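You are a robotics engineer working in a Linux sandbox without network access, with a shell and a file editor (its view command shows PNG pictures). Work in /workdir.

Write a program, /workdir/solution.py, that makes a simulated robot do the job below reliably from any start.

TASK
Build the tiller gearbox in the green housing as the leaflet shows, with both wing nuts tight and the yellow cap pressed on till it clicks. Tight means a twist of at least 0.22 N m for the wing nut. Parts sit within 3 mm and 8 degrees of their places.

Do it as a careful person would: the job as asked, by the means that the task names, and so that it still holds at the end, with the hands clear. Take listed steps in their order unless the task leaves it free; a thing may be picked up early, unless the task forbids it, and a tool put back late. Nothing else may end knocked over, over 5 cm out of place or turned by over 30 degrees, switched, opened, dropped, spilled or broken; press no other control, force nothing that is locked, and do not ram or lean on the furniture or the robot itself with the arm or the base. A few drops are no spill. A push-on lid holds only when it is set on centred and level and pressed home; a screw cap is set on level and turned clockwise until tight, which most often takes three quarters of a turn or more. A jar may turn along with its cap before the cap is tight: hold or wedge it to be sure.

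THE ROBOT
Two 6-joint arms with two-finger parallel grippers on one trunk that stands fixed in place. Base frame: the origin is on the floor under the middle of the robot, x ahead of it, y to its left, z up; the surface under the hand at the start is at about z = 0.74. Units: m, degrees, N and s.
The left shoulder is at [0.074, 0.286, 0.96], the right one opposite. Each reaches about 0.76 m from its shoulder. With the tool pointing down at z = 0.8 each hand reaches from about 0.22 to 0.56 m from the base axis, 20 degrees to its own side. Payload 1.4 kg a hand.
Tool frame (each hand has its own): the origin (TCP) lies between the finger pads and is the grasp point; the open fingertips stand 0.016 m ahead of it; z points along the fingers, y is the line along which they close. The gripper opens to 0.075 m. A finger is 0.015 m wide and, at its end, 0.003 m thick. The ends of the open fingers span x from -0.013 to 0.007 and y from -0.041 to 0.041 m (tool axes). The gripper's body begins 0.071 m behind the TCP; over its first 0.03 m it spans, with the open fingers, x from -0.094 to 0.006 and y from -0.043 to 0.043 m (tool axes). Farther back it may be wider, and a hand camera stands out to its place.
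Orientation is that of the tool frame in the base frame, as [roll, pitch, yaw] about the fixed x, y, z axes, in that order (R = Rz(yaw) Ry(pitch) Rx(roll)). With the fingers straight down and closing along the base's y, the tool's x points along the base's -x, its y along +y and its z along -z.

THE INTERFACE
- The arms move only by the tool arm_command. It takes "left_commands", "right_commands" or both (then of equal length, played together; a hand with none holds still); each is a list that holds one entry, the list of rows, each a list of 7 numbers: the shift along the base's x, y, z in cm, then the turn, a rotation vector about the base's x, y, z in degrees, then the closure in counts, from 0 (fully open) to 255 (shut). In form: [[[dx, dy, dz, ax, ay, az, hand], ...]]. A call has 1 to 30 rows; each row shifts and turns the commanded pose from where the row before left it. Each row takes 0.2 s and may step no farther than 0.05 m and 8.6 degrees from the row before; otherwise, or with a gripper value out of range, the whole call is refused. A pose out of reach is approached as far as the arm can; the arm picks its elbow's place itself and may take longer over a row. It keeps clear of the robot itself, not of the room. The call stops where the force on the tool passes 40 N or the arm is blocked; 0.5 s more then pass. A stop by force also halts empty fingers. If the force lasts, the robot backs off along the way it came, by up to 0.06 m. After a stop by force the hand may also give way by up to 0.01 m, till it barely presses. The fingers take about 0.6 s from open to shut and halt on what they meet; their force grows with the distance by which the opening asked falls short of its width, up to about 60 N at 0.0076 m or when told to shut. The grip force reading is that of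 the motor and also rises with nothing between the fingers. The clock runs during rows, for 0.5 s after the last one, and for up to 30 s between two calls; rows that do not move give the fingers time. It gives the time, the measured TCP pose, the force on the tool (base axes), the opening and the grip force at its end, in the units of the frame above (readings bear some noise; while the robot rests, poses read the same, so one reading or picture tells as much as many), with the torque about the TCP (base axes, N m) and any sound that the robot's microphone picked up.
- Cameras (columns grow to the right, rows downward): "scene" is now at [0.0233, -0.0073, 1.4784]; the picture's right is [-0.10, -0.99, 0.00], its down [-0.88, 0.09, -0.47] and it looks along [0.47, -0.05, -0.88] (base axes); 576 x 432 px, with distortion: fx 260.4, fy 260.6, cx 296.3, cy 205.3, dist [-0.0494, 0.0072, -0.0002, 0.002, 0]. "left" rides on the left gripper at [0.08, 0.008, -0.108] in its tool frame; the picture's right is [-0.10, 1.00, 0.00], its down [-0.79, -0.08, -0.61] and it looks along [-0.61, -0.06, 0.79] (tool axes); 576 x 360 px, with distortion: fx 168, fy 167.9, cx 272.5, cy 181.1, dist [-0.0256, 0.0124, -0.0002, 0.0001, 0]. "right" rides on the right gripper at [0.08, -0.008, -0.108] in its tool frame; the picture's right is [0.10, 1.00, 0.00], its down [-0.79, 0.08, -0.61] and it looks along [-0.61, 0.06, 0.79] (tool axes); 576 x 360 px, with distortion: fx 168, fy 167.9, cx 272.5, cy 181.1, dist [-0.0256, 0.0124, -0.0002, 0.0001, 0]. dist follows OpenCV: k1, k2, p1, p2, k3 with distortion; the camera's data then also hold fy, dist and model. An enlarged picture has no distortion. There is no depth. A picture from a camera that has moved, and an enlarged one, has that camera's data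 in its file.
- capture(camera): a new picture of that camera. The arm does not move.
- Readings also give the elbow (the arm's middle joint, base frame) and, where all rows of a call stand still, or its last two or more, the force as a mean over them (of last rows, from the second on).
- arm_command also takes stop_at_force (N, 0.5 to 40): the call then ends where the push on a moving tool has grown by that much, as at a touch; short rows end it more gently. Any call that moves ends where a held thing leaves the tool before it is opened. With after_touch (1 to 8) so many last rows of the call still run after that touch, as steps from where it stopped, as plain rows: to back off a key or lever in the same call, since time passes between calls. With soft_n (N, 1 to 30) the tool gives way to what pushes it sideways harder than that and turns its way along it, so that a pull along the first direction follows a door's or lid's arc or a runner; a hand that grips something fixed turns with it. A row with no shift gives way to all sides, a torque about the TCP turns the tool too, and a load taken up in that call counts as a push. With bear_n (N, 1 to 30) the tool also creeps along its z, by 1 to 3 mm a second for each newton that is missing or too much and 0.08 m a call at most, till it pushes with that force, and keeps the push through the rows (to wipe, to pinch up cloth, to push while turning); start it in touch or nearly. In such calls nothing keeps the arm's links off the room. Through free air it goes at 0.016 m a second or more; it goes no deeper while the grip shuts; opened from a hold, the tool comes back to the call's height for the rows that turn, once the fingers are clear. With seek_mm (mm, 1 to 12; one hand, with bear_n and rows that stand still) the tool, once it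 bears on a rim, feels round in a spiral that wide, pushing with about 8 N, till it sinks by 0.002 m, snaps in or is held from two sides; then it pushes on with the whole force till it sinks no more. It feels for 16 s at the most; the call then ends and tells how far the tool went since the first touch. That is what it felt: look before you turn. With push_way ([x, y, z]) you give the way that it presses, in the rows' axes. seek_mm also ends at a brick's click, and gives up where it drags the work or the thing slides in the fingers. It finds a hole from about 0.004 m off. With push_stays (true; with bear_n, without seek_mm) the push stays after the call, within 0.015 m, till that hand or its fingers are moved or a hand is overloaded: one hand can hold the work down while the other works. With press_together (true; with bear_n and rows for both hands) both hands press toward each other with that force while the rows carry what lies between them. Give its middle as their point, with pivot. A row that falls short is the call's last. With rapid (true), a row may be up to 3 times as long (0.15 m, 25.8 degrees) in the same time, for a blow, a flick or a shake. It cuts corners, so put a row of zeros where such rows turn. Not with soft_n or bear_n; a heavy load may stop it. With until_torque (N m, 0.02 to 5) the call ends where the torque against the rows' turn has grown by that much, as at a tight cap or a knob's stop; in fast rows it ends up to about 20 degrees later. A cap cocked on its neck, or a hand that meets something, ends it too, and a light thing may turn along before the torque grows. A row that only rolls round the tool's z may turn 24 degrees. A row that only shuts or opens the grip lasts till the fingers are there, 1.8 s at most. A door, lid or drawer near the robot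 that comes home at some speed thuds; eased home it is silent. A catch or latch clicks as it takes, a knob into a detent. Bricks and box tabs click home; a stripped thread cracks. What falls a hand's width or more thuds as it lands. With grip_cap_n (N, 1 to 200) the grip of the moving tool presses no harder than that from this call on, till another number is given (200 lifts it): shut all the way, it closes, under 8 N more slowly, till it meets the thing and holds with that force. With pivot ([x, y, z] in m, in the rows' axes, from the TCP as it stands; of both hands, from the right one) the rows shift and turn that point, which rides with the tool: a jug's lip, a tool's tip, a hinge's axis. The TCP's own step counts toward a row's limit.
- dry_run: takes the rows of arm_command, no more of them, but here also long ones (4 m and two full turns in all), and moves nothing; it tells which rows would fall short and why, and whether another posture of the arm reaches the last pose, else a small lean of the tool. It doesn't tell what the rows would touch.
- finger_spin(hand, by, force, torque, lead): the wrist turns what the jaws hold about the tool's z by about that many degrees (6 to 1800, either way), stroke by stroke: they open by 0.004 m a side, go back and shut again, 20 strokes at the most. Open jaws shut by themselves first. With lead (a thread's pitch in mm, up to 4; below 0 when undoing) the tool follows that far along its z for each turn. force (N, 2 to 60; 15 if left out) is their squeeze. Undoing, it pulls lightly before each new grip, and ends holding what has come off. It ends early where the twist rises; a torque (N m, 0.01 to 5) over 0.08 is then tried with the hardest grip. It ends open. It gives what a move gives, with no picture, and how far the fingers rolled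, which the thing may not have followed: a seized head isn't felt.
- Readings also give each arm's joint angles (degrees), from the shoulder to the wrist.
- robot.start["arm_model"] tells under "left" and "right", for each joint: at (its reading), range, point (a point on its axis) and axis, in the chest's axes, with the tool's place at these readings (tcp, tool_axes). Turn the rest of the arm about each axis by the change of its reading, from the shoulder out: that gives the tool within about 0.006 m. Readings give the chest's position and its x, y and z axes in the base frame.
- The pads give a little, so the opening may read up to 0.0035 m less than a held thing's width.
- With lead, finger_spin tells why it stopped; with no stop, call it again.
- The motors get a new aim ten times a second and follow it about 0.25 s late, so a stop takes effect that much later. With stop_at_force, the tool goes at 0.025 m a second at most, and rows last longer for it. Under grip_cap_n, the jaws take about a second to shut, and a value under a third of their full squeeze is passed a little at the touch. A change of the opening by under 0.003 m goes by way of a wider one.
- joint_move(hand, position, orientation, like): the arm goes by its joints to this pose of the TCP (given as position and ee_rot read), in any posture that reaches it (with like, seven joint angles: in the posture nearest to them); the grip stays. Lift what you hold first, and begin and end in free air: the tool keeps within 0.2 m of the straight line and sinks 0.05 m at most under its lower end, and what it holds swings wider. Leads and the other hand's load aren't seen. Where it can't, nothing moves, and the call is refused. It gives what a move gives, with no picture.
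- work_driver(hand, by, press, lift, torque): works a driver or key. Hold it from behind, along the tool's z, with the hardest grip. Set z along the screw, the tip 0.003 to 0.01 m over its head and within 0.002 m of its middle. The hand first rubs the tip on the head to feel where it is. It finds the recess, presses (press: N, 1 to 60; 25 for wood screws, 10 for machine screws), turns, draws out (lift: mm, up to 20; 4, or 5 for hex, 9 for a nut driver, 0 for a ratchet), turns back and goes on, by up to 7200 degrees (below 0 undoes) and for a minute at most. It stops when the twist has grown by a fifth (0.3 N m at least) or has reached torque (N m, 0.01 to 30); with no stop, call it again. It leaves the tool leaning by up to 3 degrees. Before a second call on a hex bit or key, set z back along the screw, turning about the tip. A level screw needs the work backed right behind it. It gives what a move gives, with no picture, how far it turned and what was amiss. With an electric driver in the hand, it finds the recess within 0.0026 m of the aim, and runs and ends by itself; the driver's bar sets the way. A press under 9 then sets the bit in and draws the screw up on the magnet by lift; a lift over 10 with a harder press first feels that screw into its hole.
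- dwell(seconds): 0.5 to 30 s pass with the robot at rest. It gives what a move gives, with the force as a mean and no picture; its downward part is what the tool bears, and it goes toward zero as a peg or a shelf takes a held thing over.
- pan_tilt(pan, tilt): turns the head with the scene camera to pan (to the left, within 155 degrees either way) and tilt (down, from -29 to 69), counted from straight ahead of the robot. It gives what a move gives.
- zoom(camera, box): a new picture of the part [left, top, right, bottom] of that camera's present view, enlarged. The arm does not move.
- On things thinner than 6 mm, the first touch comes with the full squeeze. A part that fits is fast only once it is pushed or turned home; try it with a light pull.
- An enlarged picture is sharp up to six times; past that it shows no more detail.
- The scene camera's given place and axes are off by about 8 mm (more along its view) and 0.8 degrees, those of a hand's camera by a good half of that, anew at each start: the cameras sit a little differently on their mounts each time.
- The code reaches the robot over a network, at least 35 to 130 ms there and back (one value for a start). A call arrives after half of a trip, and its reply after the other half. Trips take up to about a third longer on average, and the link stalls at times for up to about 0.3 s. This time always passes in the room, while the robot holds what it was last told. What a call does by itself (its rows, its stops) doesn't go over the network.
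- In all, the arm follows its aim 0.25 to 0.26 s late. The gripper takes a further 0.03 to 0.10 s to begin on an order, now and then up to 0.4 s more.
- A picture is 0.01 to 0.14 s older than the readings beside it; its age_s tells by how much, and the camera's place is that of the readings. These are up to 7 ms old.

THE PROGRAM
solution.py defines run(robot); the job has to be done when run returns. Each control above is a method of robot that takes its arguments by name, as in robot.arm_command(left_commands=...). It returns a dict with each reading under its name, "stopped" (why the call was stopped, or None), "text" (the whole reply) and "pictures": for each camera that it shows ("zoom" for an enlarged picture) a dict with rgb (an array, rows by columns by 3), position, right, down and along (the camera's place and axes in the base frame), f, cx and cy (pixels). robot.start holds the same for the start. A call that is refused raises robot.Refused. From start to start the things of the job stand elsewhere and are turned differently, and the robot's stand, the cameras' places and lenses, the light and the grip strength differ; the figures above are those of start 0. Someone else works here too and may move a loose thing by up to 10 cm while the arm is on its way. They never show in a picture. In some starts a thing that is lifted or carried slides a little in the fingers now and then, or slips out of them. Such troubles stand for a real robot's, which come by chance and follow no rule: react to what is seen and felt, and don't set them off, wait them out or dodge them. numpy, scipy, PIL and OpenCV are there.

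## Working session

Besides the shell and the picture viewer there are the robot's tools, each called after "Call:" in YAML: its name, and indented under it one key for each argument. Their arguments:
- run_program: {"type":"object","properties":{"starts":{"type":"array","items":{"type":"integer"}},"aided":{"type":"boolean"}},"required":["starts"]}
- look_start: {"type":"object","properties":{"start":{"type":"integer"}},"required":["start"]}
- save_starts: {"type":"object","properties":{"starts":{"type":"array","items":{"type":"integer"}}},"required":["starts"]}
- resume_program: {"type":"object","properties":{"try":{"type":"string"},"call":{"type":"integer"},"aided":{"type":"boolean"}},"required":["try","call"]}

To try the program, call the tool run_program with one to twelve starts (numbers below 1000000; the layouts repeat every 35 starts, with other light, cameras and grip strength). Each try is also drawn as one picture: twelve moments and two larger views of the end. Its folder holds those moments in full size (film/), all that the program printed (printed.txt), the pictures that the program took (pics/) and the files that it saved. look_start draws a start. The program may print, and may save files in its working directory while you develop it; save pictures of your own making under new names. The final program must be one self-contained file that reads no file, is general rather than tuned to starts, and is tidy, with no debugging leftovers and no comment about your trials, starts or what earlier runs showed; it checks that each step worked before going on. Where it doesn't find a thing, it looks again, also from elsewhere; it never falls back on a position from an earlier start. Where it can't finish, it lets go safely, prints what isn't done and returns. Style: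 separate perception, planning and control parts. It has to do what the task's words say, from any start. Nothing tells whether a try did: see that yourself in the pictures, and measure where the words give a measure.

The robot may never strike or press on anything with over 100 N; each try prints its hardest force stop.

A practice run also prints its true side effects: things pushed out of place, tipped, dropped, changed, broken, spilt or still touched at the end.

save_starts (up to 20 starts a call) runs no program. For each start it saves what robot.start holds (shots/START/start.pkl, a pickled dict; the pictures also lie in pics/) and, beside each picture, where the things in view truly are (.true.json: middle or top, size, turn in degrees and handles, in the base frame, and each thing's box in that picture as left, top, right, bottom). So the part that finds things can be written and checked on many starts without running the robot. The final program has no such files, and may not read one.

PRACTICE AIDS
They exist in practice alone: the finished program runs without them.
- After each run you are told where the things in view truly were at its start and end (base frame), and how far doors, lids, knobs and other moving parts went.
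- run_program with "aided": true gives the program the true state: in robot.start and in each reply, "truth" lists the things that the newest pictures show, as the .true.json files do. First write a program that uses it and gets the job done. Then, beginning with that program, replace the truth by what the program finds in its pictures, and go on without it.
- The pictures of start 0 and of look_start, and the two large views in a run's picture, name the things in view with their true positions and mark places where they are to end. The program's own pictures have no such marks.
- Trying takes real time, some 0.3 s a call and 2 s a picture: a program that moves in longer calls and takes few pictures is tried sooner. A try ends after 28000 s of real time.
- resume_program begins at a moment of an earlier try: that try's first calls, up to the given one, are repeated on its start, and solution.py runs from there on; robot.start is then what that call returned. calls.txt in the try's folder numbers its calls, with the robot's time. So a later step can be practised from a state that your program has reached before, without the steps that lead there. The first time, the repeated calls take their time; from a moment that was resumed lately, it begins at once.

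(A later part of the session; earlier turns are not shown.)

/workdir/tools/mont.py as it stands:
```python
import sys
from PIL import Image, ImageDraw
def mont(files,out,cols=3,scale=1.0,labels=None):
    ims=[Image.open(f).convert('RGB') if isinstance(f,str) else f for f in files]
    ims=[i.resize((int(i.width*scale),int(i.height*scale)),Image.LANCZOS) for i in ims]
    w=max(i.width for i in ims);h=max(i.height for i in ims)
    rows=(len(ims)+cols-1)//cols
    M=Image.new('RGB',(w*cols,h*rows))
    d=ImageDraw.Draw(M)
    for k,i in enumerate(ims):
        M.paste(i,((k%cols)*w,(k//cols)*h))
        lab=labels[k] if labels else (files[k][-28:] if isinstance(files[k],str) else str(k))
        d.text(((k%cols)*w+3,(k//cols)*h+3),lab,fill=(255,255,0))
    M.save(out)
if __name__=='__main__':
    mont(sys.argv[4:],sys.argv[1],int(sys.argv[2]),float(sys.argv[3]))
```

View /workdir/view/a.png

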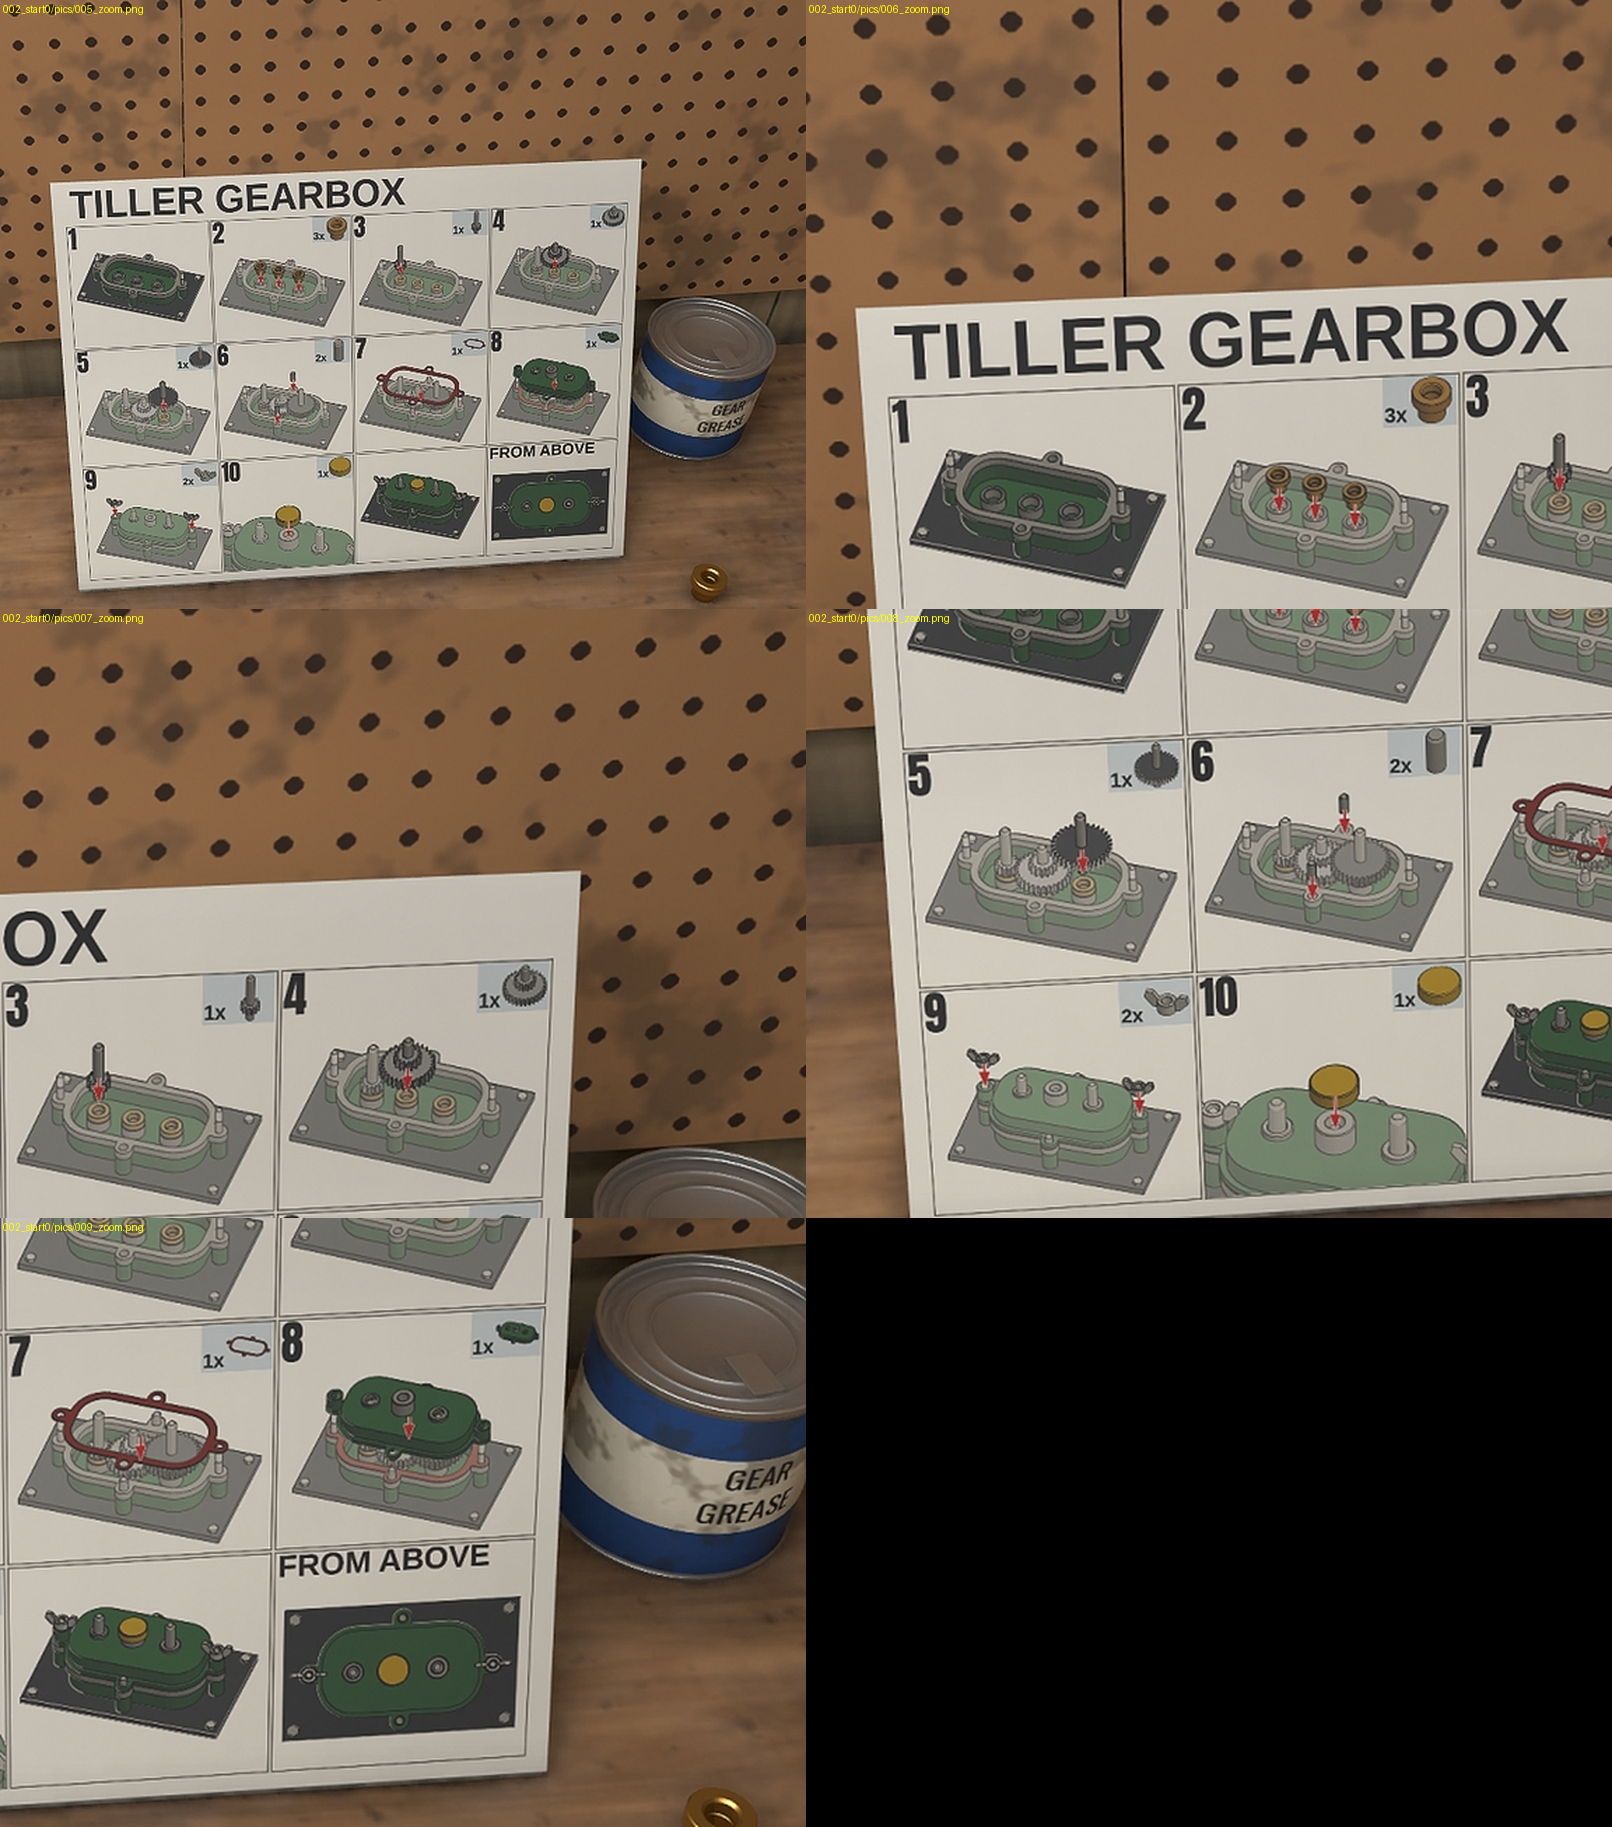

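View /workdir/view/b.png

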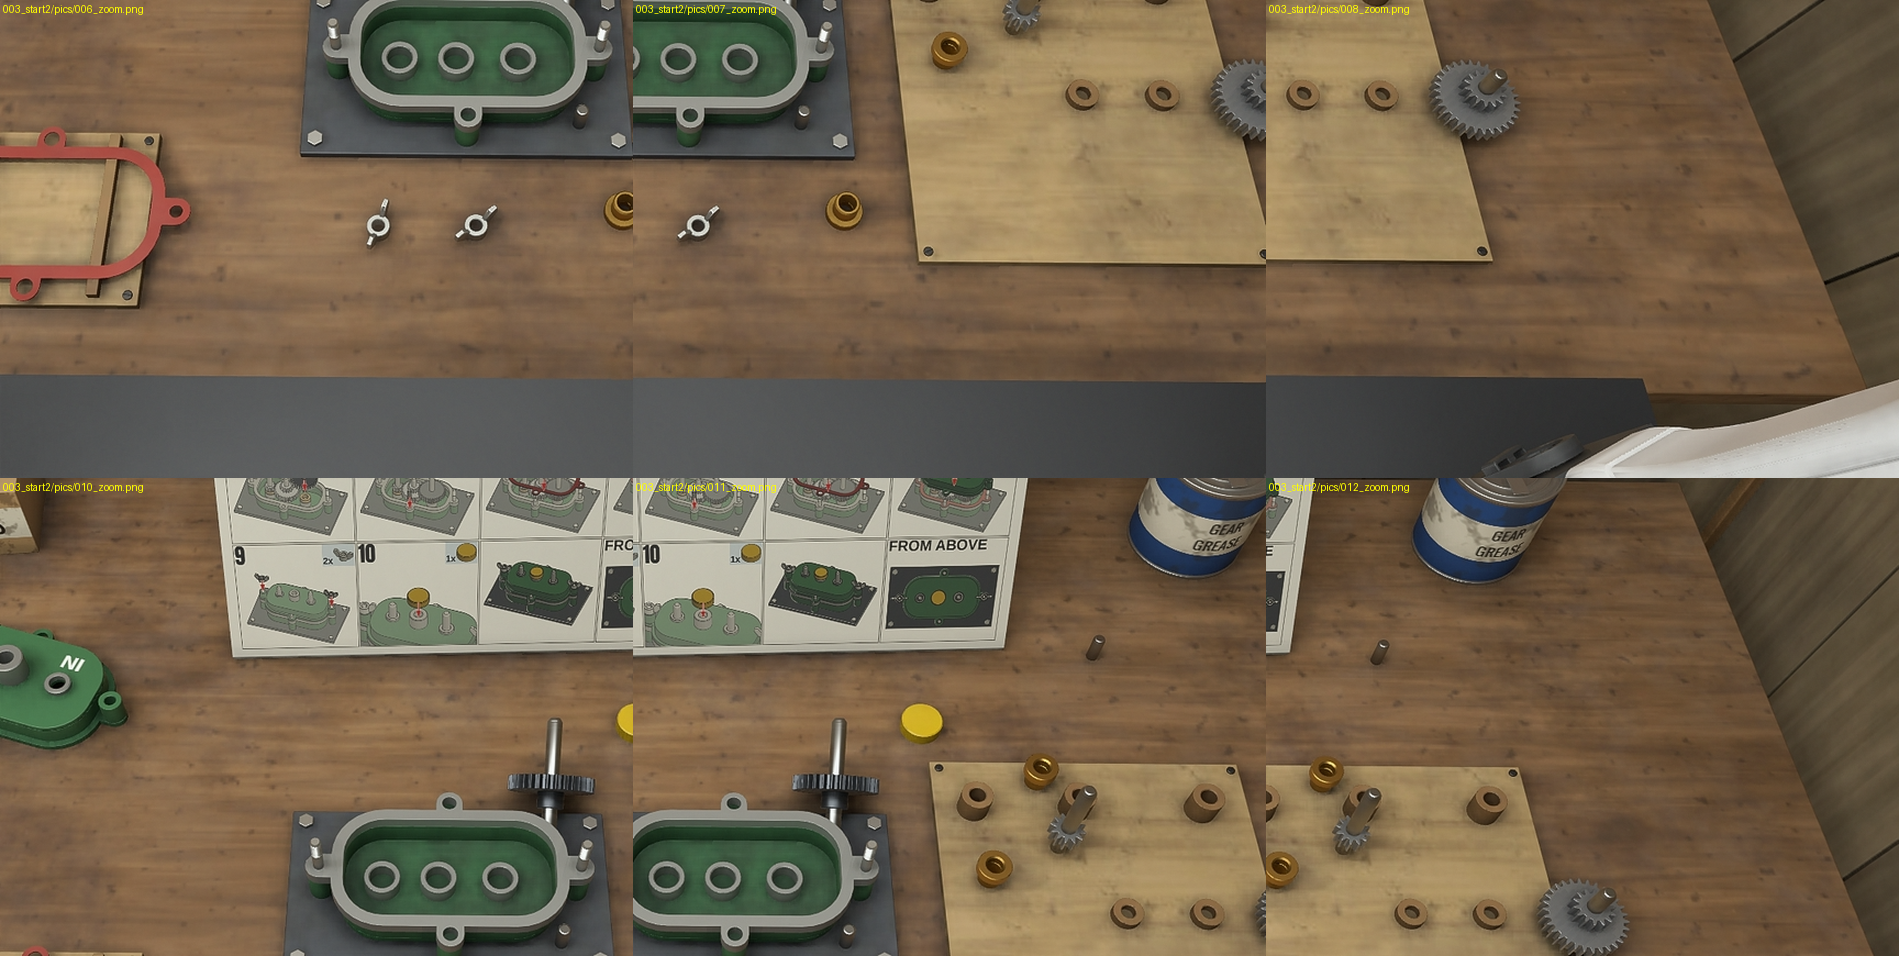

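```bash
cd /workdir; ls runs/003_start18 runs/003_start18/pics runs/003_start5/pics runs/003_start15/pics| head -70 | tr '\n' ' '; du -sh runs; df -h /workdir | tail -1; python3 -c "
import pickle
l=pickle.load(open('runs/003_start5/log.pkl','rb'));print(l[0]['text']); print(l[1]['text'])"
```

```text
runs/003_start15/pics: 000_left.json 000_left.png 000_right.json 000_right.png 000_scene.json 000_scene.png 004_scene.json 004_scene.png 005_zoom.json 005_zoom.png 006_zoom.json 006_zoom.png 007_zoom.json 007_zoom.png 008_zoom.json 008_zoom.png 009_zoom.json 009_zoom.png 010_zoom.json 010_zoom.png 011_zoom.json 011_zoom.png 012_zoom.json 012_zoom.png  runs/003_start18: calls.txt film film.png log.pkl pics printed.txt solution.py  runs/003_start18/pics: 000_left.json 000_left.png 000_right.json 000_right.png 000_scene.json 000_scene.png 003_scene.json 003_scene.png 004_zoom.json 004_zoom.png 005_zoom.json 005_zoom.png 006_zoom.json 006_zoom.png 007_zoom.json 007_zoom.png 008_zoom.json 008_zoom.png 009_zoom.json 009_zoom.png 010_zoom.json 010_zoom.png 011_zoom.json 011_zoom.png  runs/003_start5/pics: 000_left.json 000_left.png 000_right.json 000_right.png 000_scene.json 000_scene.png 003_scene.json 003_scene.png 57M	runs
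/dev/vda        252G  1.5G   80G   2% /
taken
3.14 times; it has an f, cx and cy of its own
```

```bash
cd /workdir; mkdir -p dev; cat > dev/devlog.py <<'E'
"""Logging proxy for development runs."""
import pickle, os, time, cv2, numpy as np
class Logged:
    def __init__(s, robot):
        s._r=robot; s.Refused=robot.Refused; s.start=robot.start; s.n=0
        os.makedirs('my',exist_ok=True); s.f=open('log.pkl','wb'); s._save('start',{},robot.start)
    def _save(s,name,kw,r,dt=0):
        q=dict(r); q['pictures']={}
        for c,p in r.get('pictures',{}).items():
            fn=f'my/{s.n:04d}_{kw.get("camera",c)}.png'
            cv2.imwrite(fn,np.ascontiguousarray(p['rgb'][:,:,::-1]),[cv2.IMWRITE_PNG_COMPRESSION,1])
            q['pictures'][c]={**{k:v for k,v in p.items() if k!='rgb'},'file':fn}
        pickle.dump((s.n,name,kw,q,dt),s.f); s.f.flush()
    def __getattr__(s,name):
        fn=getattr(s._r,name)
        def call(**kw):
            t=time.time(); r=fn(**kw); s.n+=1; s._save(name,kw,r,time.time()-t); return r
        return call
def load(run):
    out=[]
    with open(os.path.join(run,'log.pkl'),'rb') as f:
        while True:
            try: out.append(pickle.load(f))
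            except EOFError: break
    return out
def pic(run,entry):
    p=dict(next(iter(entry[3]['pictures'].values())))
    p['rgb']=cv2.imread(os.path.join(run,p['file']))[:,:,::-1].copy(); return p
E
cat > solution.py <<'E'
import numpy as np, time, sys
sys.path.insert(0,'/workdir/dev')
from devlog import Logged
from scipy.spatial.transform import Rotation as Rot
np.set_printoptions(precision=2,suppress=True,linewidth=200)
def R(r,h): return Rot.from_euler('xyz',r[h+'_ee_rot'],degrees=True)
def tool(yaw,tilt): return Rot.from_euler('z',yaw,degrees=True)*Rot.from_euler('y',-tilt,degrees=True)*Rot.from_matrix(np.diag([-1,1,-1.]))
def go(robot,r,h,p,Rt,g=0):
    d=(np.array(p)-r[h+'_position'])*100; a=np.degrees((Rt*R(r,h).inv()).as_rotvec())
    n=int(max(np.linalg.norm(d)/3,np.linalg.norm(a)/6))+1
    q=robot.arm_command(**{h+'_commands':[[list(d/n)+list(a/n)+[g]]*n]})
    print('go',h,q['stopped'],(np.array(q[h+'_position'])-p)*1000,np.degrees((R(q,h)*Rt.inv()).as_rotvec()),q[h+'_joint angles'],q[h+'_ft_force'],q['t'])
    return q
def run(robot):
    robot=Logged(robot)
    r=go(robot,robot.start,'left',[0.2,0.5,1.0],tool(0,0))
    r=go(robot,r,'right',[0.38,-0.07,0.88],tool(30,0))
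    print(r['text'])
    robot.capture(camera='right')
    q=robot.zoom(camera='right',box=[200,130,392,250]); print(q['pictures']['zoom']['rgb'].shape,q['pictures']['zoom']['f'],q['text'])
    robot.capture(camera='scene')
    p0=np.array(r['right_position']); c=np.zeros(3)
    for d in [(0,0,0)]*2+[(0.5,0,0)]*8+[(-0.5,0,0)]*8+[(0,0.5,0)]*8+[(0,-0.5,0)]*8+[(0,0,0.5)]*8+[(0,0,-0.5)]*8+[(5,0,0),(-5,0,0),(0,5,0),(0,-5,0),(0,0,5),(0,0,-5)]:
        r=robot.arm_command(right_commands=[[[d[0]/10,d[1]/10,d[2]/10,0,0,0,0]]]); c+=d
        print(c,(np.array(r['right_position'])-p0)*1000,r['right_ee_rot'],r['right_ft_force'],r['t'])
    for g in (100,180,255):
        r=robot.arm_command(right_commands=[[[0,0,0,0,0,0,g]]]); print(g,r['right_gripper_width'],r['right_grip_force'],r['t'])
        robot.capture(camera='right')
        robot.zoom(camera='right',box=[210,140,330,215])
    r=go(robot,r,'right',[0.3,-0.05,1.15],tool(90,90),100)
    robot.capture(camera='scene')
    robot.pan_tilt(pan=-10,tilt=50)
    robot.capture(camera='scene')
    robot.zoom(camera='scene',box=[200,100,480,310])
E
```

```text
(no output)
```

Call:
run_program:
  starts: [0]

```text
start 0: the program ran to its end; ended at 60 s after 75 calls; force stops 0; side effects: none; picture: runs/004_start0/film.png
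truly, at the start (base frame, m): flanged bush middle [0.613, -0.437, 0.751], turned -56.0 degrees; flanged bush middle [0.378, -0.419, 0.76], turned -111.0 degrees; flanged bush middle [0.444, -0.296, 0.76], turned -59.0 degrees; input pinion middle [0.557, -0.012, 0.78], turned -153.0 degrees; double gear middle [0.497, -0.174, 0.772], turned 179.0 degrees; output gear middle [0.305, -0.421, 0.793], turned 76.0 degrees; dowel pin middle [0.317, -0.194, 0.752], turned 98.0 degrees; dowel pin middle [0.339, -0.307, 0.761], turned -165.0 degrees; red housing gasket middle [0.3, 0.23, 0.758], turned -90.0 degrees; gear cover middle [0.541, 0.228, 0.761], turned -177.0 degrees; wing nut middle [0.232, -0.143, 0.749], turned 73.0 degrees; wing nut middle [0.559, -0.254, 0.749], turned -111.0 degrees; yellow blanking cap middle [0.498, -0.052, 0.751], turned -104.0 degrees
truly, at the end (base frame, m): flanged bush middle [0.613, -0.437, 0.751], turned -56.0 degrees; flanged bush middle [0.378, -0.419, 0.76], turned -111.0 degrees; flanged bush middle [0.444, -0.296, 0.76], turned -59.0 degrees; input pinion middle [0.557, -0.012, 0.78], turned -153.0 degrees; double gear middle [0.497, -0.174, 0.772], turned 179.0 degrees; output gear middle [0.305, -0.421, 0.793], turned 76.0 degrees; dowel pin middle [0.317, -0.194, 0.752], turned 98.0 degrees; dowel pin middle [0.339, -0.307, 0.761], turned -165.0 degrees; red housing gasket middle [0.3, 0.23, 0.758], turned -90.0 degrees; gear cover middle [0.541, 0.228, 0.761], turned -177.0 degrees; wing nut middle [0.232, -0.143, 0.749], turned 73.0 degrees; wing nut middle [0.559, -0.254, 0.749], turned -111.0 degrees; yellow blanking cap middle [0.498, -0.052, 0.751], turned -104.0 degrees
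 [-179.9, 0.0, -149.8] [-0.3, -0.1, -0.8] 26.8
[0. 4. 0.] [0.3 3.9 0.4] [-179.9, 0.3, -149.8] [-0.5, -1.0, 0.0] 27.6
[0.  3.5 0. ] [0.4 3.9 0.4] [-179.9, 0.3, -149.8] [-1.6, -0.6, 0.3] 28.4
[0. 3. 0.] [0.4 3.4 0.3] [-179.9, 0.3, -149.9] [-1.3, -1.1, -0.8] 29.1
[0.  2.5 0. ] [0.5 3.6 0.3] [-179.9, 0.3, -149.9] [-0.3, -0.1, 1.7] 29.9
[0. 2. 0.] [ 0.2  2.4 -0.3] [-179.9, 0.2, -149.9] [2.4, 0.9, 1.1] 30.6
[0.  1.5 0. ] [-0.2  2.7 -0.5] [-179.9, 0.1, -149.9] [-0.4, -0.2, 0.6] 31.4
[0. 1. 0.] [-1.1  2.7 -1.1] [-179.9, 0.0, -149.8] [-1.3, -0.9, 0.5] 32.2
[0.  0.5 0. ] [-0.7  2.1 -0.9] [-179.9, 0.0, -150.0] [1.1, 1.1, 0.0] 32.9
[0. 0. 0.] [-1.   1.  -1.7] [-179.9, -0.2, -150.0] [0.7, 0.2, 0.3] 33.7
[0.  0.  0.5] [-1.   1.  -1.7] [-179.9, -0.2, -150.0] [1.5, 1.2, -0.3] 34.5
[0. 0. 1.] [-1.   0.5 -1.8] [-179.9, -0.3, -150.1] [-1.1, -0.6, -0.8] 35.2
[0.  0.  1.5] [-1.   0.8 -1.5] [-179.9, -0.2, -150.0] [0.1, -0.3, -0.5] 36.0
[0. 0. 2.] [-1.   0.9 -1.6] [-179.9, -0.2, -150.0] [0.9, 0.2, -0.4] 36.8
[0.  0.  2.5] [-1.1  1.3 -0.6] [-179.9, -0.2, -150.0] [-2.9, -1.5, -0.4] 37.5
[0. 0. 3.] [-0.8  1.5 -0.3] [-179.9, 0.0, -150.0] [0.1, 0.0, -0.8] 38.3
[0.  0.  3.5] [-0.5  0.9 -0.1] [-179.9, -0.1, -150.1] [-1.6, -0.8, -0.2] 39.0
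[0. 0. 4.] [-1.   1.3  0.2] [-179.9, -0.2, -150.0] [0.4, -0.5, -0.1] 39.8
[0.  0.  3.5] [-1.   1.3  0.2] [-179.9, -0.1, -150.0] [-0.1, 1.2, -0.9] 40.6
[0. 0. 3.] [-1.   1.3  0.2] [-179.9, -0.1, -150.0] [-0.3, 1.2, -0.5] 41.4
[0.  0.  2.5] [-0.9  1.4  0.2] [-179.9, -0.1, -150.0] [1.3, 0.3, 0.3] 42.1
[0. 0. 2.] [-1.   1.4  0.2] [-179.9, -0.1, -150.0] [2.2, 0.9, 0.7] 42.9
[0.  0.  1.5] [-1.3  1.3 -0.1] [-179.9, -0.1, -150.0] [1.6, -0.2, -0.6] 43.6
[0. 0. 1.] [-1.3  1.3  0. ] [-179.9, -0.1, -150.0] [1.7, 0.7, 0.0] 44.4
[0.  0.  0.5] [-0.5  1.3 -0.4] [-179.9, 0.0, -150.0] [0.7, 0.6, 0.3] 45.2
[0. 0. 0.] [-0.9  1.4 -0.7] [-179.9, -0.1, -150.0] [0.4, 0.0, 0.4] 45.9
[5. 0. 0.] [4.  1.8 2.2] [180.0, 0.5, -150.0] [-1.9, -0.2, -0.1] 46.7
[0. 0. 0.] [-1.3 -0.1 -3.1] [-179.9, -0.4, -149.9] [1.5, 0.1, -0.2] 47.5
[0. 5. 0.] [0.2 5.5 0.4] [180.0, 0.4, -149.9] [-1.6, -2.0, 0.1] 48.2
[0. 0. 0.] [-1.6  1.9 -2.6] [-179.9, -0.2, -150.0] [0.9, 1.1, 0.0] 49.0
[0. 0. 5.] [-2.2  0.9  0.1] [-179.9, -0.4, -150.1] [0.3, 0.5, -0.7] 49.7
[0. 0. 0.] [-0.8  2.3 -0.7] [-179.9, 0.0, -150.1] [-0.5, -0.2, 0.5] 50.5
100 0.0459 0.1 51.5
180 0.0218 0.0 52.6
255 0.0 46.2 53.8
go right None [ 2.9 -0.3  1. ] [ 0.1  -0.03  0.1 ] [18.9, -19.7, 0.0, 126.7, -17.4, 18.8, 0.3] [0.4, 0.7, 2.3] 58.1
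```

```bash
cd /workdir; head -62 runs/004_start0/printed.txt | cut -c1-170; ls runs/004_start0/my; cd runs/004_start0/my; python3 ../../../tools/mont.py ../../../view/a.png 3 1 $(ls *.png | tail -n +4)
```

```text
go left None [-1.8  0.5  0.3] [ 0.6  0.5 -0.1] [-47.3, -0.3, 0.0, 100.3, 79.8, 90.8, -47.4] [-1.4, -1.8, -1.4] 3.7
go right None [ 0.7 -0.3 -0.5] [ 0.16 -0.48  0.2 ] [35.1, 39.5, 0.0, 74.3, 65.8, 90.1, 4.9] [-3.1, -2.5, -0.2] 7.5
t: 7.5
left_position: [0.1988, 0.5009, 0.9998]
left_ee_rot: [179.4, -0.5, 179.9]
left_ft_force: [-0.6, -0.6, -0.2]
left_ft_torque: [0.01, 0.02, 0.01]
left_gripper_width: 0.0754
left_grip_force: 0.1
left_joint angles: [-47.2, -0.1, 0.0, 100.3, 79.7, 90.8, -47.3]
left_elbow: [0.0729, 0.3118, 1.2264]
right_position: [0.3807, -0.0703, 0.8795]
right_ee_rot: [-179.9, 0.5, -149.8]
right_ft_force: [-3.1, -2.5, -0.2]
right_ft_torque: [0.01, -0.01, -0.01]
right_gripper_width: 0.0749
right_grip_force: 0.0
right_joint angles: [35.1, 39.5, 0.0, 74.3, 65.8, 90.1, 4.9]
right_elbow: [0.2163, -0.191, 1.1627]
right joints allow a turn about the tool's z of: [110.0, -120.0]
chest position: [-0.0001, 0.0001, 0.96]
chest axes: [[1.0, 0.0, 0.0], [0.0, 1.0, 0.0], [0.0, 0.0, 1.0]]
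head pan, tilt: [-6.1, 61.7]
(358, 576, 3) 495.9 2.95 times; it has an f, cx and cy of its own
[0. 0. 0.] [0.4 0.2 0.1] [-180.0, 0.7, -149.8] [-1.9, -1.1, -0.6] 8.5
[0. 0. 0.] [0.5 0.2 0.1] [-180.0, 0.7, -149.8] [-1.5, -0.1, -0.5] 9.3
[0.5 0.  0. ] [0.5 0.3 0.1] [-180.0, 0.7, -149.8] [-1.2, -0.7, 0.0] 10.0
[1. 0. 0.] [1.5 0.4 0.1] [-180.0, 0.6, -149.8] [-0.9, -0.6, -0.4] 10.8
[1.5 0.  0. ] [1.5 0.4 0.2] [-180.0, 0.6, -149.8] [-1.6, -0.8, 0.4] 11.6
[2. 0. 0.] [2.7 1.7 1.7] [-180.0, 0.7, -149.8] [1.7, 1.6, -0.2] 12.3
[2.5 0.  0. ] [2.5 1.5 1.5] [-180.0, 0.6, -149.8] [-0.1, -0.1, -0.4] 13.1
[3. 0. 0.] [3.1 1.6 2. ] [-180.0, 0.6, -149.9] [1.7, 1.4, 0.5] 13.8
[3.5 0.  0. ] [3.2 1.4 1.2] [-179.9, 0.4, -149.9] [-1.4, -1.8, 0.5] 14.6
[4. 0. 0.] [3.2 1.5 1.3] [-179.9, 0.5, -149.9] [-0.2, 0.0, -0.3] 15.4
[3.5 0.  0. ] [3.2 1.5 1.3] [-179.9, 0.5, -149.9] [-1.2, -1.0, -0.8] 16.1
[3. 0. 0.] [3.2 1.3 1.3] [-179.9, 0.5, -149.9] [1.5, 1.1, 0.3] 16.9
[2.5 0.  0. ] [3.1 1.3 1.2] [-179.9, 0.4, -149.9] [-0.2, 0.7, 0.7] 17.7
[2. 0. 0.] [ 0.9  1.1 -0.4] [-179.9, 0.1, -149.8] [-3.0, -2.1, -0.9] 18.4
[1.5 0.  0. ] [ 1.4  0.5 -0.1] [-179.9, 0.1, -149.8] [1.0, -0.1, 0.8] 19.2
[1. 0. 0.] [ 0.9  0.2 -0.6] [-179.9, 0.0, -149.8] [0.9, 0.2, -0.3] 19.9
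[0.5 0.  0. ] [ 0.8  0.3 -0.8] [-179.9, 0.0, -149.8] [0.7, 0.4, 0.3] 20.7
[0. 0. 0.] [-0.3  0.  -1.1] [-179.9, -0.1, -149.8] [3.6, 2.3, 0.2] 21.5
[0.  0.5 0. ] [-0.1 -0.1 -1.5] [-179.9, -0.2, -149.8] [0.9, 0.9, 0.2] 22.2
[0. 1. 0.] [-0.8  0.9 -1.5] [-179.9, -0.2, -149.8] [0.2, 0.7, 1.2] 23.0
[0.  1.5 0. ] [-0.9  1.  -1.5] [-179.9, -0.2, -149.8] [-0.7, 0.0, -0.7] 23.8
[0. 2. 0.] [-0.8  1.  -1.4] [-179.9, -0.2, -149.8] [0.9, -1.2, -0.4] 24.5
[0.  2.5 0. ] [-0.9  2.2 -1.1] [-179.9, -0.1, -149.8] [-0.1, -0.8, 0.3] 25.3
[0. 3. 0.] [-1.1  2.2 -0.6] [-179.9, -0.1, -149.8] [-2.0, -1.6, -0.7] 26.1
[0.  3.5 0. ] [-0.7  2.3 -0.9] [-179.9, 0.0, -149.8] [-0.3, -0.1, -0.8] 26.8
[0. 4. 0.] [0.3 3.9 0.4] [-179.9, 0.3, -149.8] [-0.5, -1.0, 0.0] 27.6
[0.  3.5 0. ] [0.4 3.9 0.4] [-179.9, 0.3, -149.8] [-1.6, -0.6, 0.3] 28.4
[0. 3. 0.] [0.4 3.4 0.3] [-179.9, 0.3, -149.9] [-1.3, -1.1, -0.8] 29.1
[0.  2.5 0. ] [0.5 3.6 0.3] [-179.9, 0.3, -149.9] [-0.3, -0.1, 1.7] 29.9
[0. 2. 0.] [ 0.2  2.4 -0.3] [-179.9, 0.2, -149.9] [2.4, 0.9, 1.1] 30.6
[0.  1.5 0. ] [-0.2  2.7 -0.5] [-179.9, 0.1, -149.9] [-0.4, -0.2, 0.6] 31.4
[0. 1. 0.] [-1.1  2.7 -1.1] [-179.9, 0.0, -149.8] [-1.3, -0.9, 0.5] 32.2
[0.  0.5 0. ] [-0.7  2.1 -0.9] [-179.9, 0.0, -150.0] [1.1, 1.1, 0.0] 32.9
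[0. 0. 0.] [-1.   1.  -1.7] [-179.9, -0.2, -150.0] [0.7, 0.2, 0.3] 33.7
[0.  0.  0.5] [-1.   1.  -1.7] [-179.9, -0.2, -150.0] [1.5, 1.2, -0.3] 34.5
[0. 0. 1.] [-1.   0.5 -1.8] [-179.9, -0.3, -150.1] [-1.1, -0.6, -0.8] 35.2
[0.  0.  1.5] [-1.   0.8 -1.5] [-179.9, -0.2, -150.0] [0.1, -0.3, -0.5] 36.0
[0. 0. 2.] [-1.   0.9 -1.6] [-179.9, -0.2, -150.0] [0.9, 0.2, -0.4] 36.8
0000_left.png
0000_right.png
0000_scene.png
0003_right.png
0004_right.png
0005_scene.png
0063_right.png
0064_right.png
0066_right.png
0067_right.png
0069_right.png
0070_right.png
0072_scene.png
0074_scene.png
0075_scene.png
```

View /workdir/view/a.png

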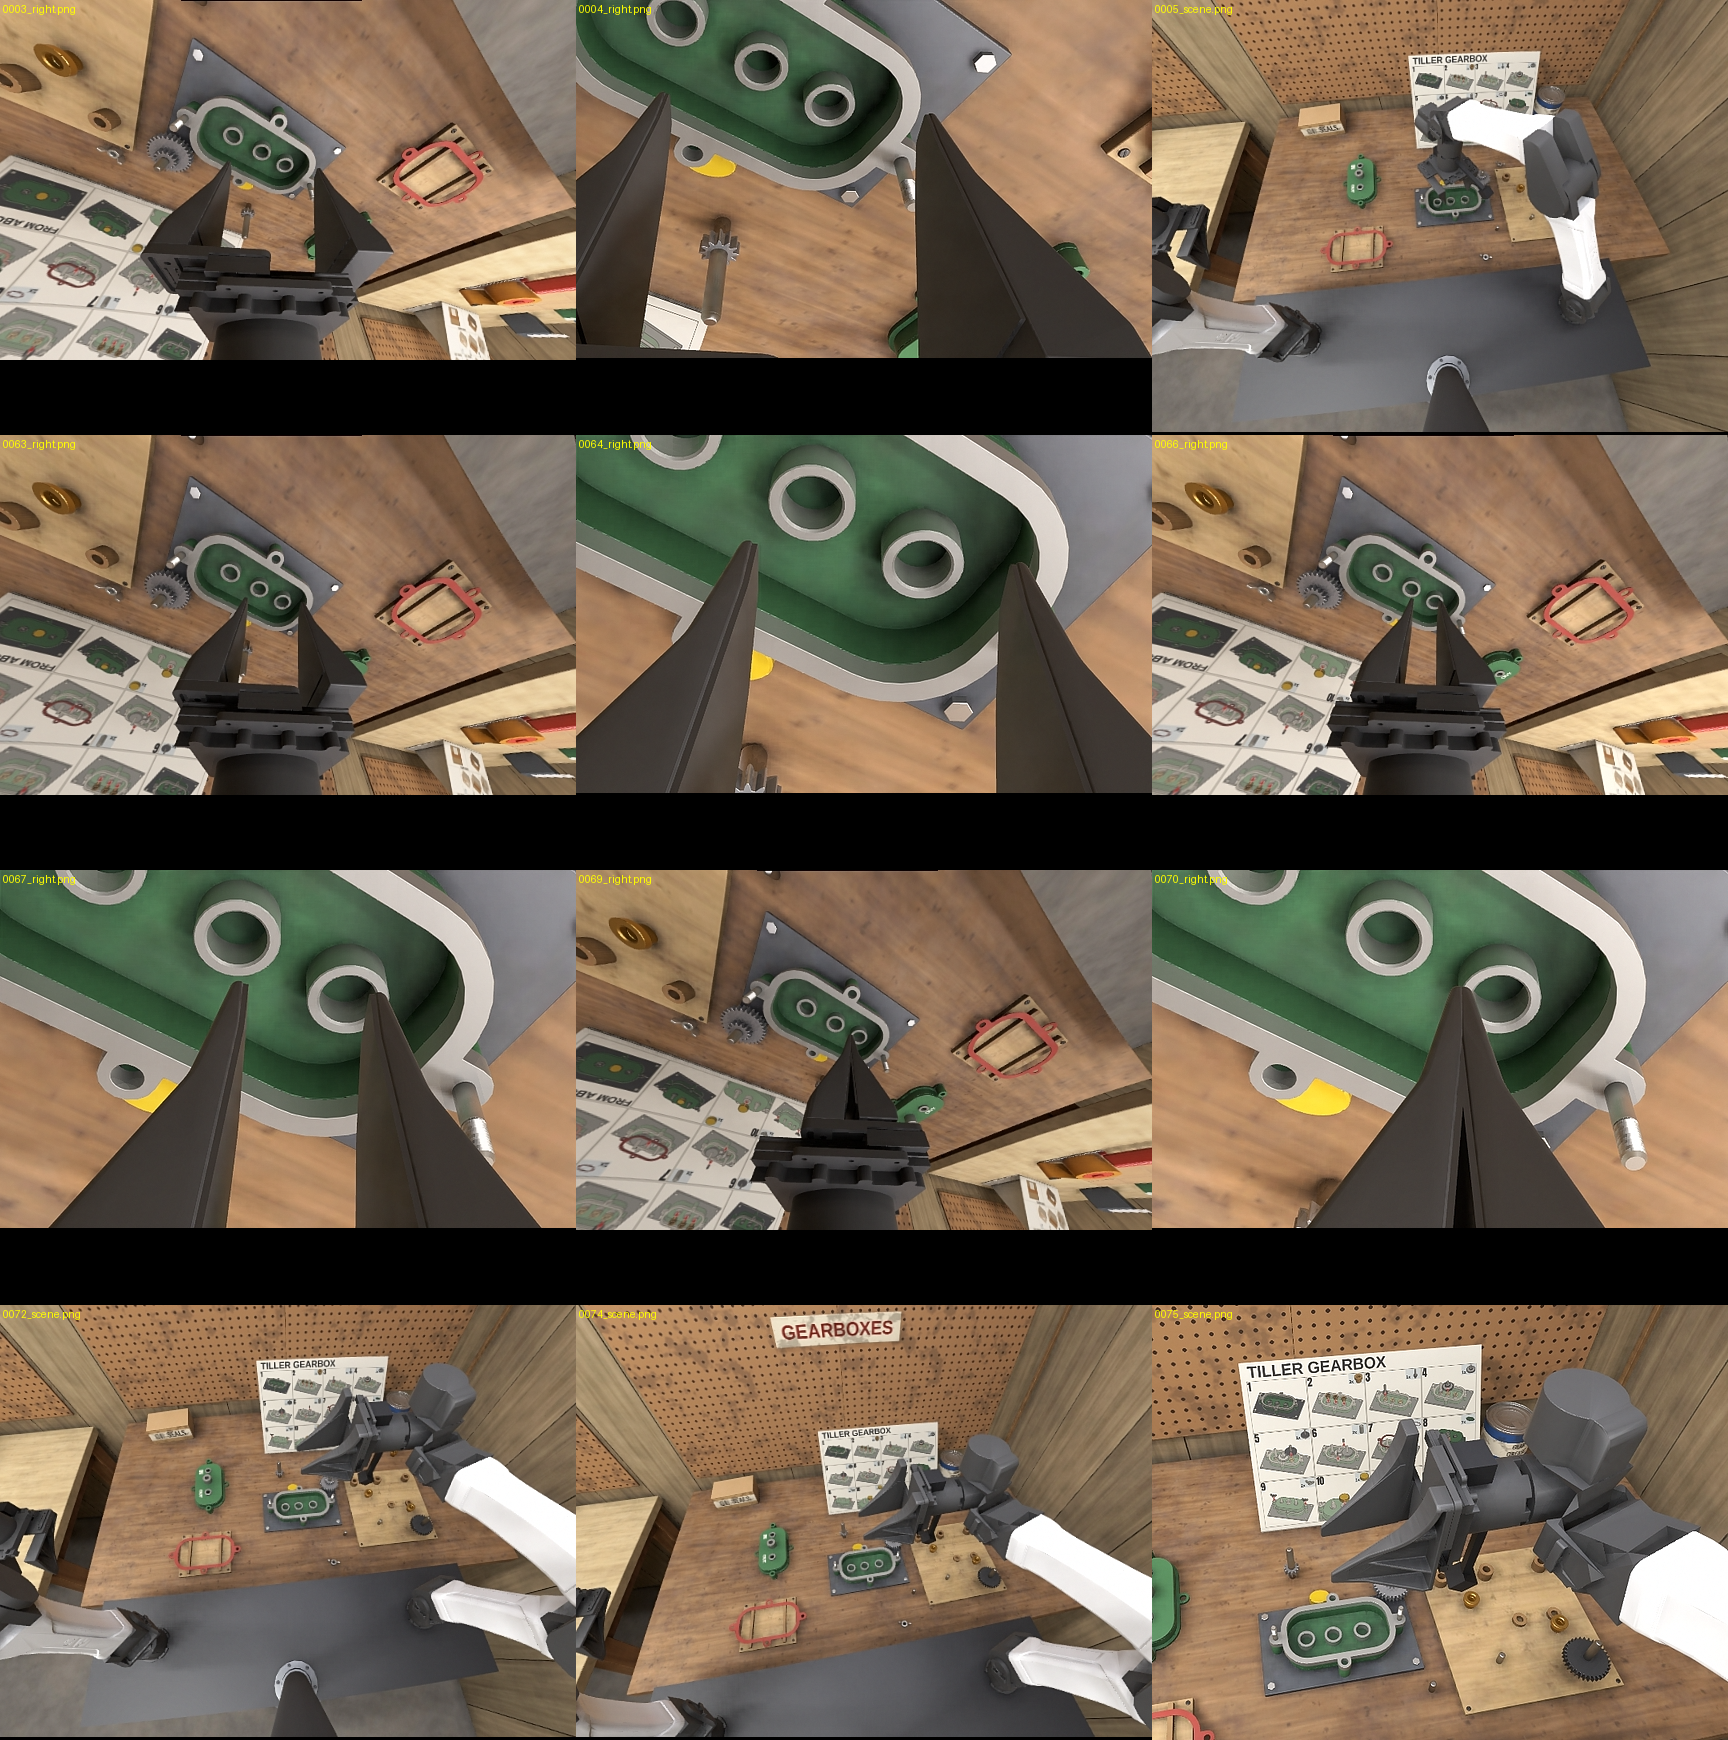

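```bash
cd /workdir; cat > dev/simple.py <<'E'
import numpy as np
from scipy.spatial.transform import Rotation as Rot
np.set_printoptions(precision=2,suppress=True,linewidth=200)
def R(r,h): return Rot.from_euler('xyz',r[h+'_ee_rot'],degrees=True)
def tool(yaw,tilt,side=0): return Rot.from_euler('z',yaw,degrees=True)*Rot.from_euler('y',-tilt,degrees=True)*Rot.from_euler('x',side,degrees=True)*Rot.from_matrix(np.diag([-1,1,-1.]))
def go(robot,r,h,p,Rt,g=0):
    d=(np.array(p)-r[h+'_position'])*100; a=np.degrees((Rt*R(r,h).inv()).as_rotvec())
    n=int(max(np.linalg.norm(d)/3,np.linalg.norm(a)/6))+1
    q=robot.arm_command(**{h+'_commands':[[list(d/n)+list(a/n)+[g]]*n]})
    e=np.linalg.norm(np.array(q[h+'_position'])-p)
    if e>0.008 or q['stopped']: print('go',h,p,q['stopped'],e,q[h+'_joint angles'],q['text'].split('\n')[-1])
    return q
def zoom_at(robot,cam,P,rad,r=None,h=None,last=None):
    p=last
    if h:
        Rm=R(r,h).as_matrix(); s=robot.start; R0=R(s,h).as_matrix(); p0=s['pictures'][h]
        p=dict(p0); p['position']=r[h+'_position']+Rm@R0.T@(p0['position']-s[h+'_position'])
        for k in ('right','down','along'): p[k]=Rm@R0.T@p0[k]
    d=np.array(P)-p['position']; z=d@p['along']
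    c=np.array([d@p['right'],d@p['down']])/z*p['f']+[p['cx'],p['cy']]
    w=max(48,p['f']*rad/z); hh=w*(0.75 if cam=='scene' else 0.625)
    H=432 if cam=='scene' else 360
    c=np.clip(c,[w,hh],[576-w,H-hh])
    return robot.zoom(camera=cam,box=[float(c[0]-w),float(c[1]-hh),float(c[0]+w),float(c[1]+hh)])
E
cat > solution.py <<'E'
import numpy as np, time, sys
sys.path.insert(0,'/workdir/dev')
from devlog import Logged
from simple import *
def run(robot):
    robot=Logged(robot)
    r=go(robot,robot.start,'left',[0.2,0.5,1.0],tool(0,0))
    r=go(robot,r,'right',[0.2,-0.5,1.0],tool(0,0))
    sc=robot.capture(camera='scene')['pictures']['scene']
    things=robot.start['truth']
    H=np.array([0.43,-0.065,0.77])
    zoom_at(robot,'scene',H,0.1,last=sc)
    for t in things: zoom_at(robot,'scene',t['centre'],0.1,last=sc)
    for h,poses in (('right',[(30,0,0,0.10),(30,0,0,0.08),(0,0,0,0.1),(-40,0,0,0.1),(-70,0,0,0.12),(70,0,0,0.1),(110,0,0,0.1),(30,20,0,0.1),(30,35,0,0.13),(0,25,0,0.11),(30,-15,0,0.12),(30,0,20,0.12),(30,0,-20,0.12),(30,0,0,0.18),(30,0,0,0.10)]),
                    ('left',[(-45,15,0,0.1),(-45,30,0,0.12),(0,20,0,0.1),(-90,15,0,0.1),(30,0,0,0.1),(60,0,0,0.1),(-45,20,20,0.12),(-45,20,-20,0.12),(-45,15,0,0.18),(-45,15,0,0.1)])):
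        for yaw,tilt,side,dz in poses:
            Rt=tool(yaw,tilt,side)
            p=H+[0,0,dz]+0.0*Rt.apply([1,0,0])
            r=go(robot,r,h,p,Rt)
            zoom_at(robot,h,H,0.15,r,h)
        r=go(robot,r,h,[0.3,0.3 if h=='left' else -0.3,0.95],tool(0,0))
        for t in things:
            c=np.array(t['centre'])
            if (c[1]>0.1)!=(h=='left'): continue
            b=np.array([0.06,0.3 if h=='left' else -0.3]); d=c[:2]-b; yaw=np.degrees(np.arctan2(d[1],d[0])); rr=np.linalg.norm(d); u=d/rr
            big=t['size'][0]>0.1
            for back,tilt in ((0,0),(0.06,30)):
                q=b+u*max(0.2,min(rr-back,0.44+0.003*tilt))
                r=go(robot,r,h,[q[0],q[1],0.88 if not big else 0.9],tool(yaw,tilt))
                zoom_at(robot,h,c,0.15 if big else max(t['size'])*0.9,r,h)
        r=go(robot,r,h,[0.2,0.5 if h=='left' else -0.5,1.0],tool(0,0))
    # gripper from the side
    h='right'
    r=go(robot,r,h,[0.3,-0.2,1.1],tool(0,45),170)
    r=go(robot,r,h,[0.3,-0.0,1.1],tool(60,90),170)
    sc=robot.pan_tilt(pan=0,tilt=55); sc=robot.capture(camera='scene')['pictures']['scene']
    Rt=tool(70,90)
    for roll in (0,-35,55,90):
        Rr=Rt*Rot.from_euler('z',roll,degrees=True)
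        r=go(robot,r,h,[0.3,0.03,1.12],Rr,170)
        zoom_at(robot,'scene',np.array(r[h+'_position'])+Rr.apply([0,0,-0.07]),0.17,last=sc)
        zoom_at(robot,'scene',np.array(r[h+'_position'])+Rr.apply([0,0,-0.01]),0.05,last=sc)
E
```

```text
(no output)
```

Call:
run_program:
  starts: [0]
  aided: true

```text
start 0: the program ran to its end; ended at 136 s after 139 calls; force stops 0; side effects: none; picture: runs/005_start0/film.png
truly, at the start (base frame, m): flanged bush middle [0.613, -0.437, 0.751], turned -56.0 degrees; flanged bush middle [0.378, -0.419, 0.76], turned -111.0 degrees; flanged bush middle [0.444, -0.296, 0.76], turned -59.0 degrees; input pinion middle [0.557, -0.012, 0.78], turned -153.0 degrees; double gear middle [0.497, -0.174, 0.772], turned 179.0 degrees; output gear middle [0.305, -0.421, 0.793], turned 76.0 degrees; dowel pin middle [0.317, -0.194, 0.752], turned 98.0 degrees; dowel pin middle [0.339, -0.307, 0.761], turned -165.0 degrees; red housing gasket middle [0.3, 0.23, 0.758], turned -90.0 degrees; gear cover middle [0.541, 0.228, 0.761], turned -177.0 degrees; wing nut middle [0.232, -0.143, 0.749], turned 73.0 degrees; wing nut middle [0.559, -0.254, 0.749], turned -111.0 degrees; yellow blanking cap middle [0.498, -0.052, 0.751], turned -104.0 degrees
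truly, at the end (base frame, m): flanged bush middle [0.613, -0.437, 0.751], turned -56.0 degrees; flanged bush middle [0.378, -0.419, 0.76], turned -111.0 degrees; flanged bush middle [0.444, -0.296, 0.76], turned -59.0 degrees; input pinion middle [0.557, -0.012, 0.78], turned -153.0 degrees; double gear middle [0.497, -0.174, 0.772], turned 179.0 degrees; output gear middle [0.305, -0.421, 0.793], turned 76.0 degrees; dowel pin middle [0.317, -0.194, 0.752], turned 98.0 degrees; dowel pin middle [0.339, -0.307, 0.761], turned -165.0 degrees; red housing gasket middle [0.3, 0.23, 0.758], turned -90.0 degrees; gear cover middle [0.541, 0.228, 0.761], turned -177.0 degrees; wing nut middle [0.232, -0.143, 0.749], turned 73.0 degrees; wing nut middle [0.559, -0.254, 0.749], turned -111.0 degrees; yellow blanking cap middle [0.498, -0.052, 0.751], turned -104.0 degrees
go right [ 0.43 -0.07  0.95] None 0.02754886567537761 [34.9, 54.1, 0.0, 38.9, 87.6, 97.7, 5.0] head pan, tilt: [-6.1, 61.7]
go right [np.float64(0.317), np.float64(-0.194), 0.88] None 0.21290537804386245 [-26.7, -27.2, 0.0, 150.2, 28.1, 89.9, -0.6] head pan, tilt: [-6.1, 61.7]
go right [np.float64(0.2615327329530538), np.float64(-0.2168775498325926), 0.88] None 0.1802540689567602 [-26.7, -27.2, 0.0, 150.2, 28.1, 89.9, -0.6] head pan, tilt: [-6.1, 61.7]
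go right [np.float64(0.232), np.float64(-0.143), 0.88] None 0.14388811625704187 [6.1, -24.2, 0.0, 147.8, 30.9, 91.4, 0.0] head pan, tilt: [-6.1, 61.7]
go right [np.float64(0.20771569022223474), np.float64(-0.16516649206458806), 0.88] None 0.13259635576863119 [6.1, -24.2, 0.0, 147.8, 30.9, 91.4, 0.0] head pan, tilt: [-6.1, 61.7]
go left [ 0.43 -0.07  0.95] None 0.02117994334270043 [41.8, 63.8, 0.0, 18.1, 80.8, 81.1, -3.0] head pan, tilt: [-6.1, 61.7]
go left [ 0.43 -0.07  0.87] None 0.0182247085024699 [44.8, 62.6, 0.0, 37.5, 68.1, 90.1, -0.3] head pan, tilt: [-6.1, 61.7]
go left [0.3, 0.3, 0.95] None 0.014358969322343507 [1.1, 1.8, 0.0, 106.4, 69.4, 90.5, 1.0] head pan, tilt: [-6.1, 61.7]
go left [np.float64(0.252), np.float64(0.244), 0.9] None 0.008805679985100538 [16.3, -24.6, 0.0, 142.9, 38.5, 90.1, 0.0] head pan, tilt: [-6.1, 61.7]
```

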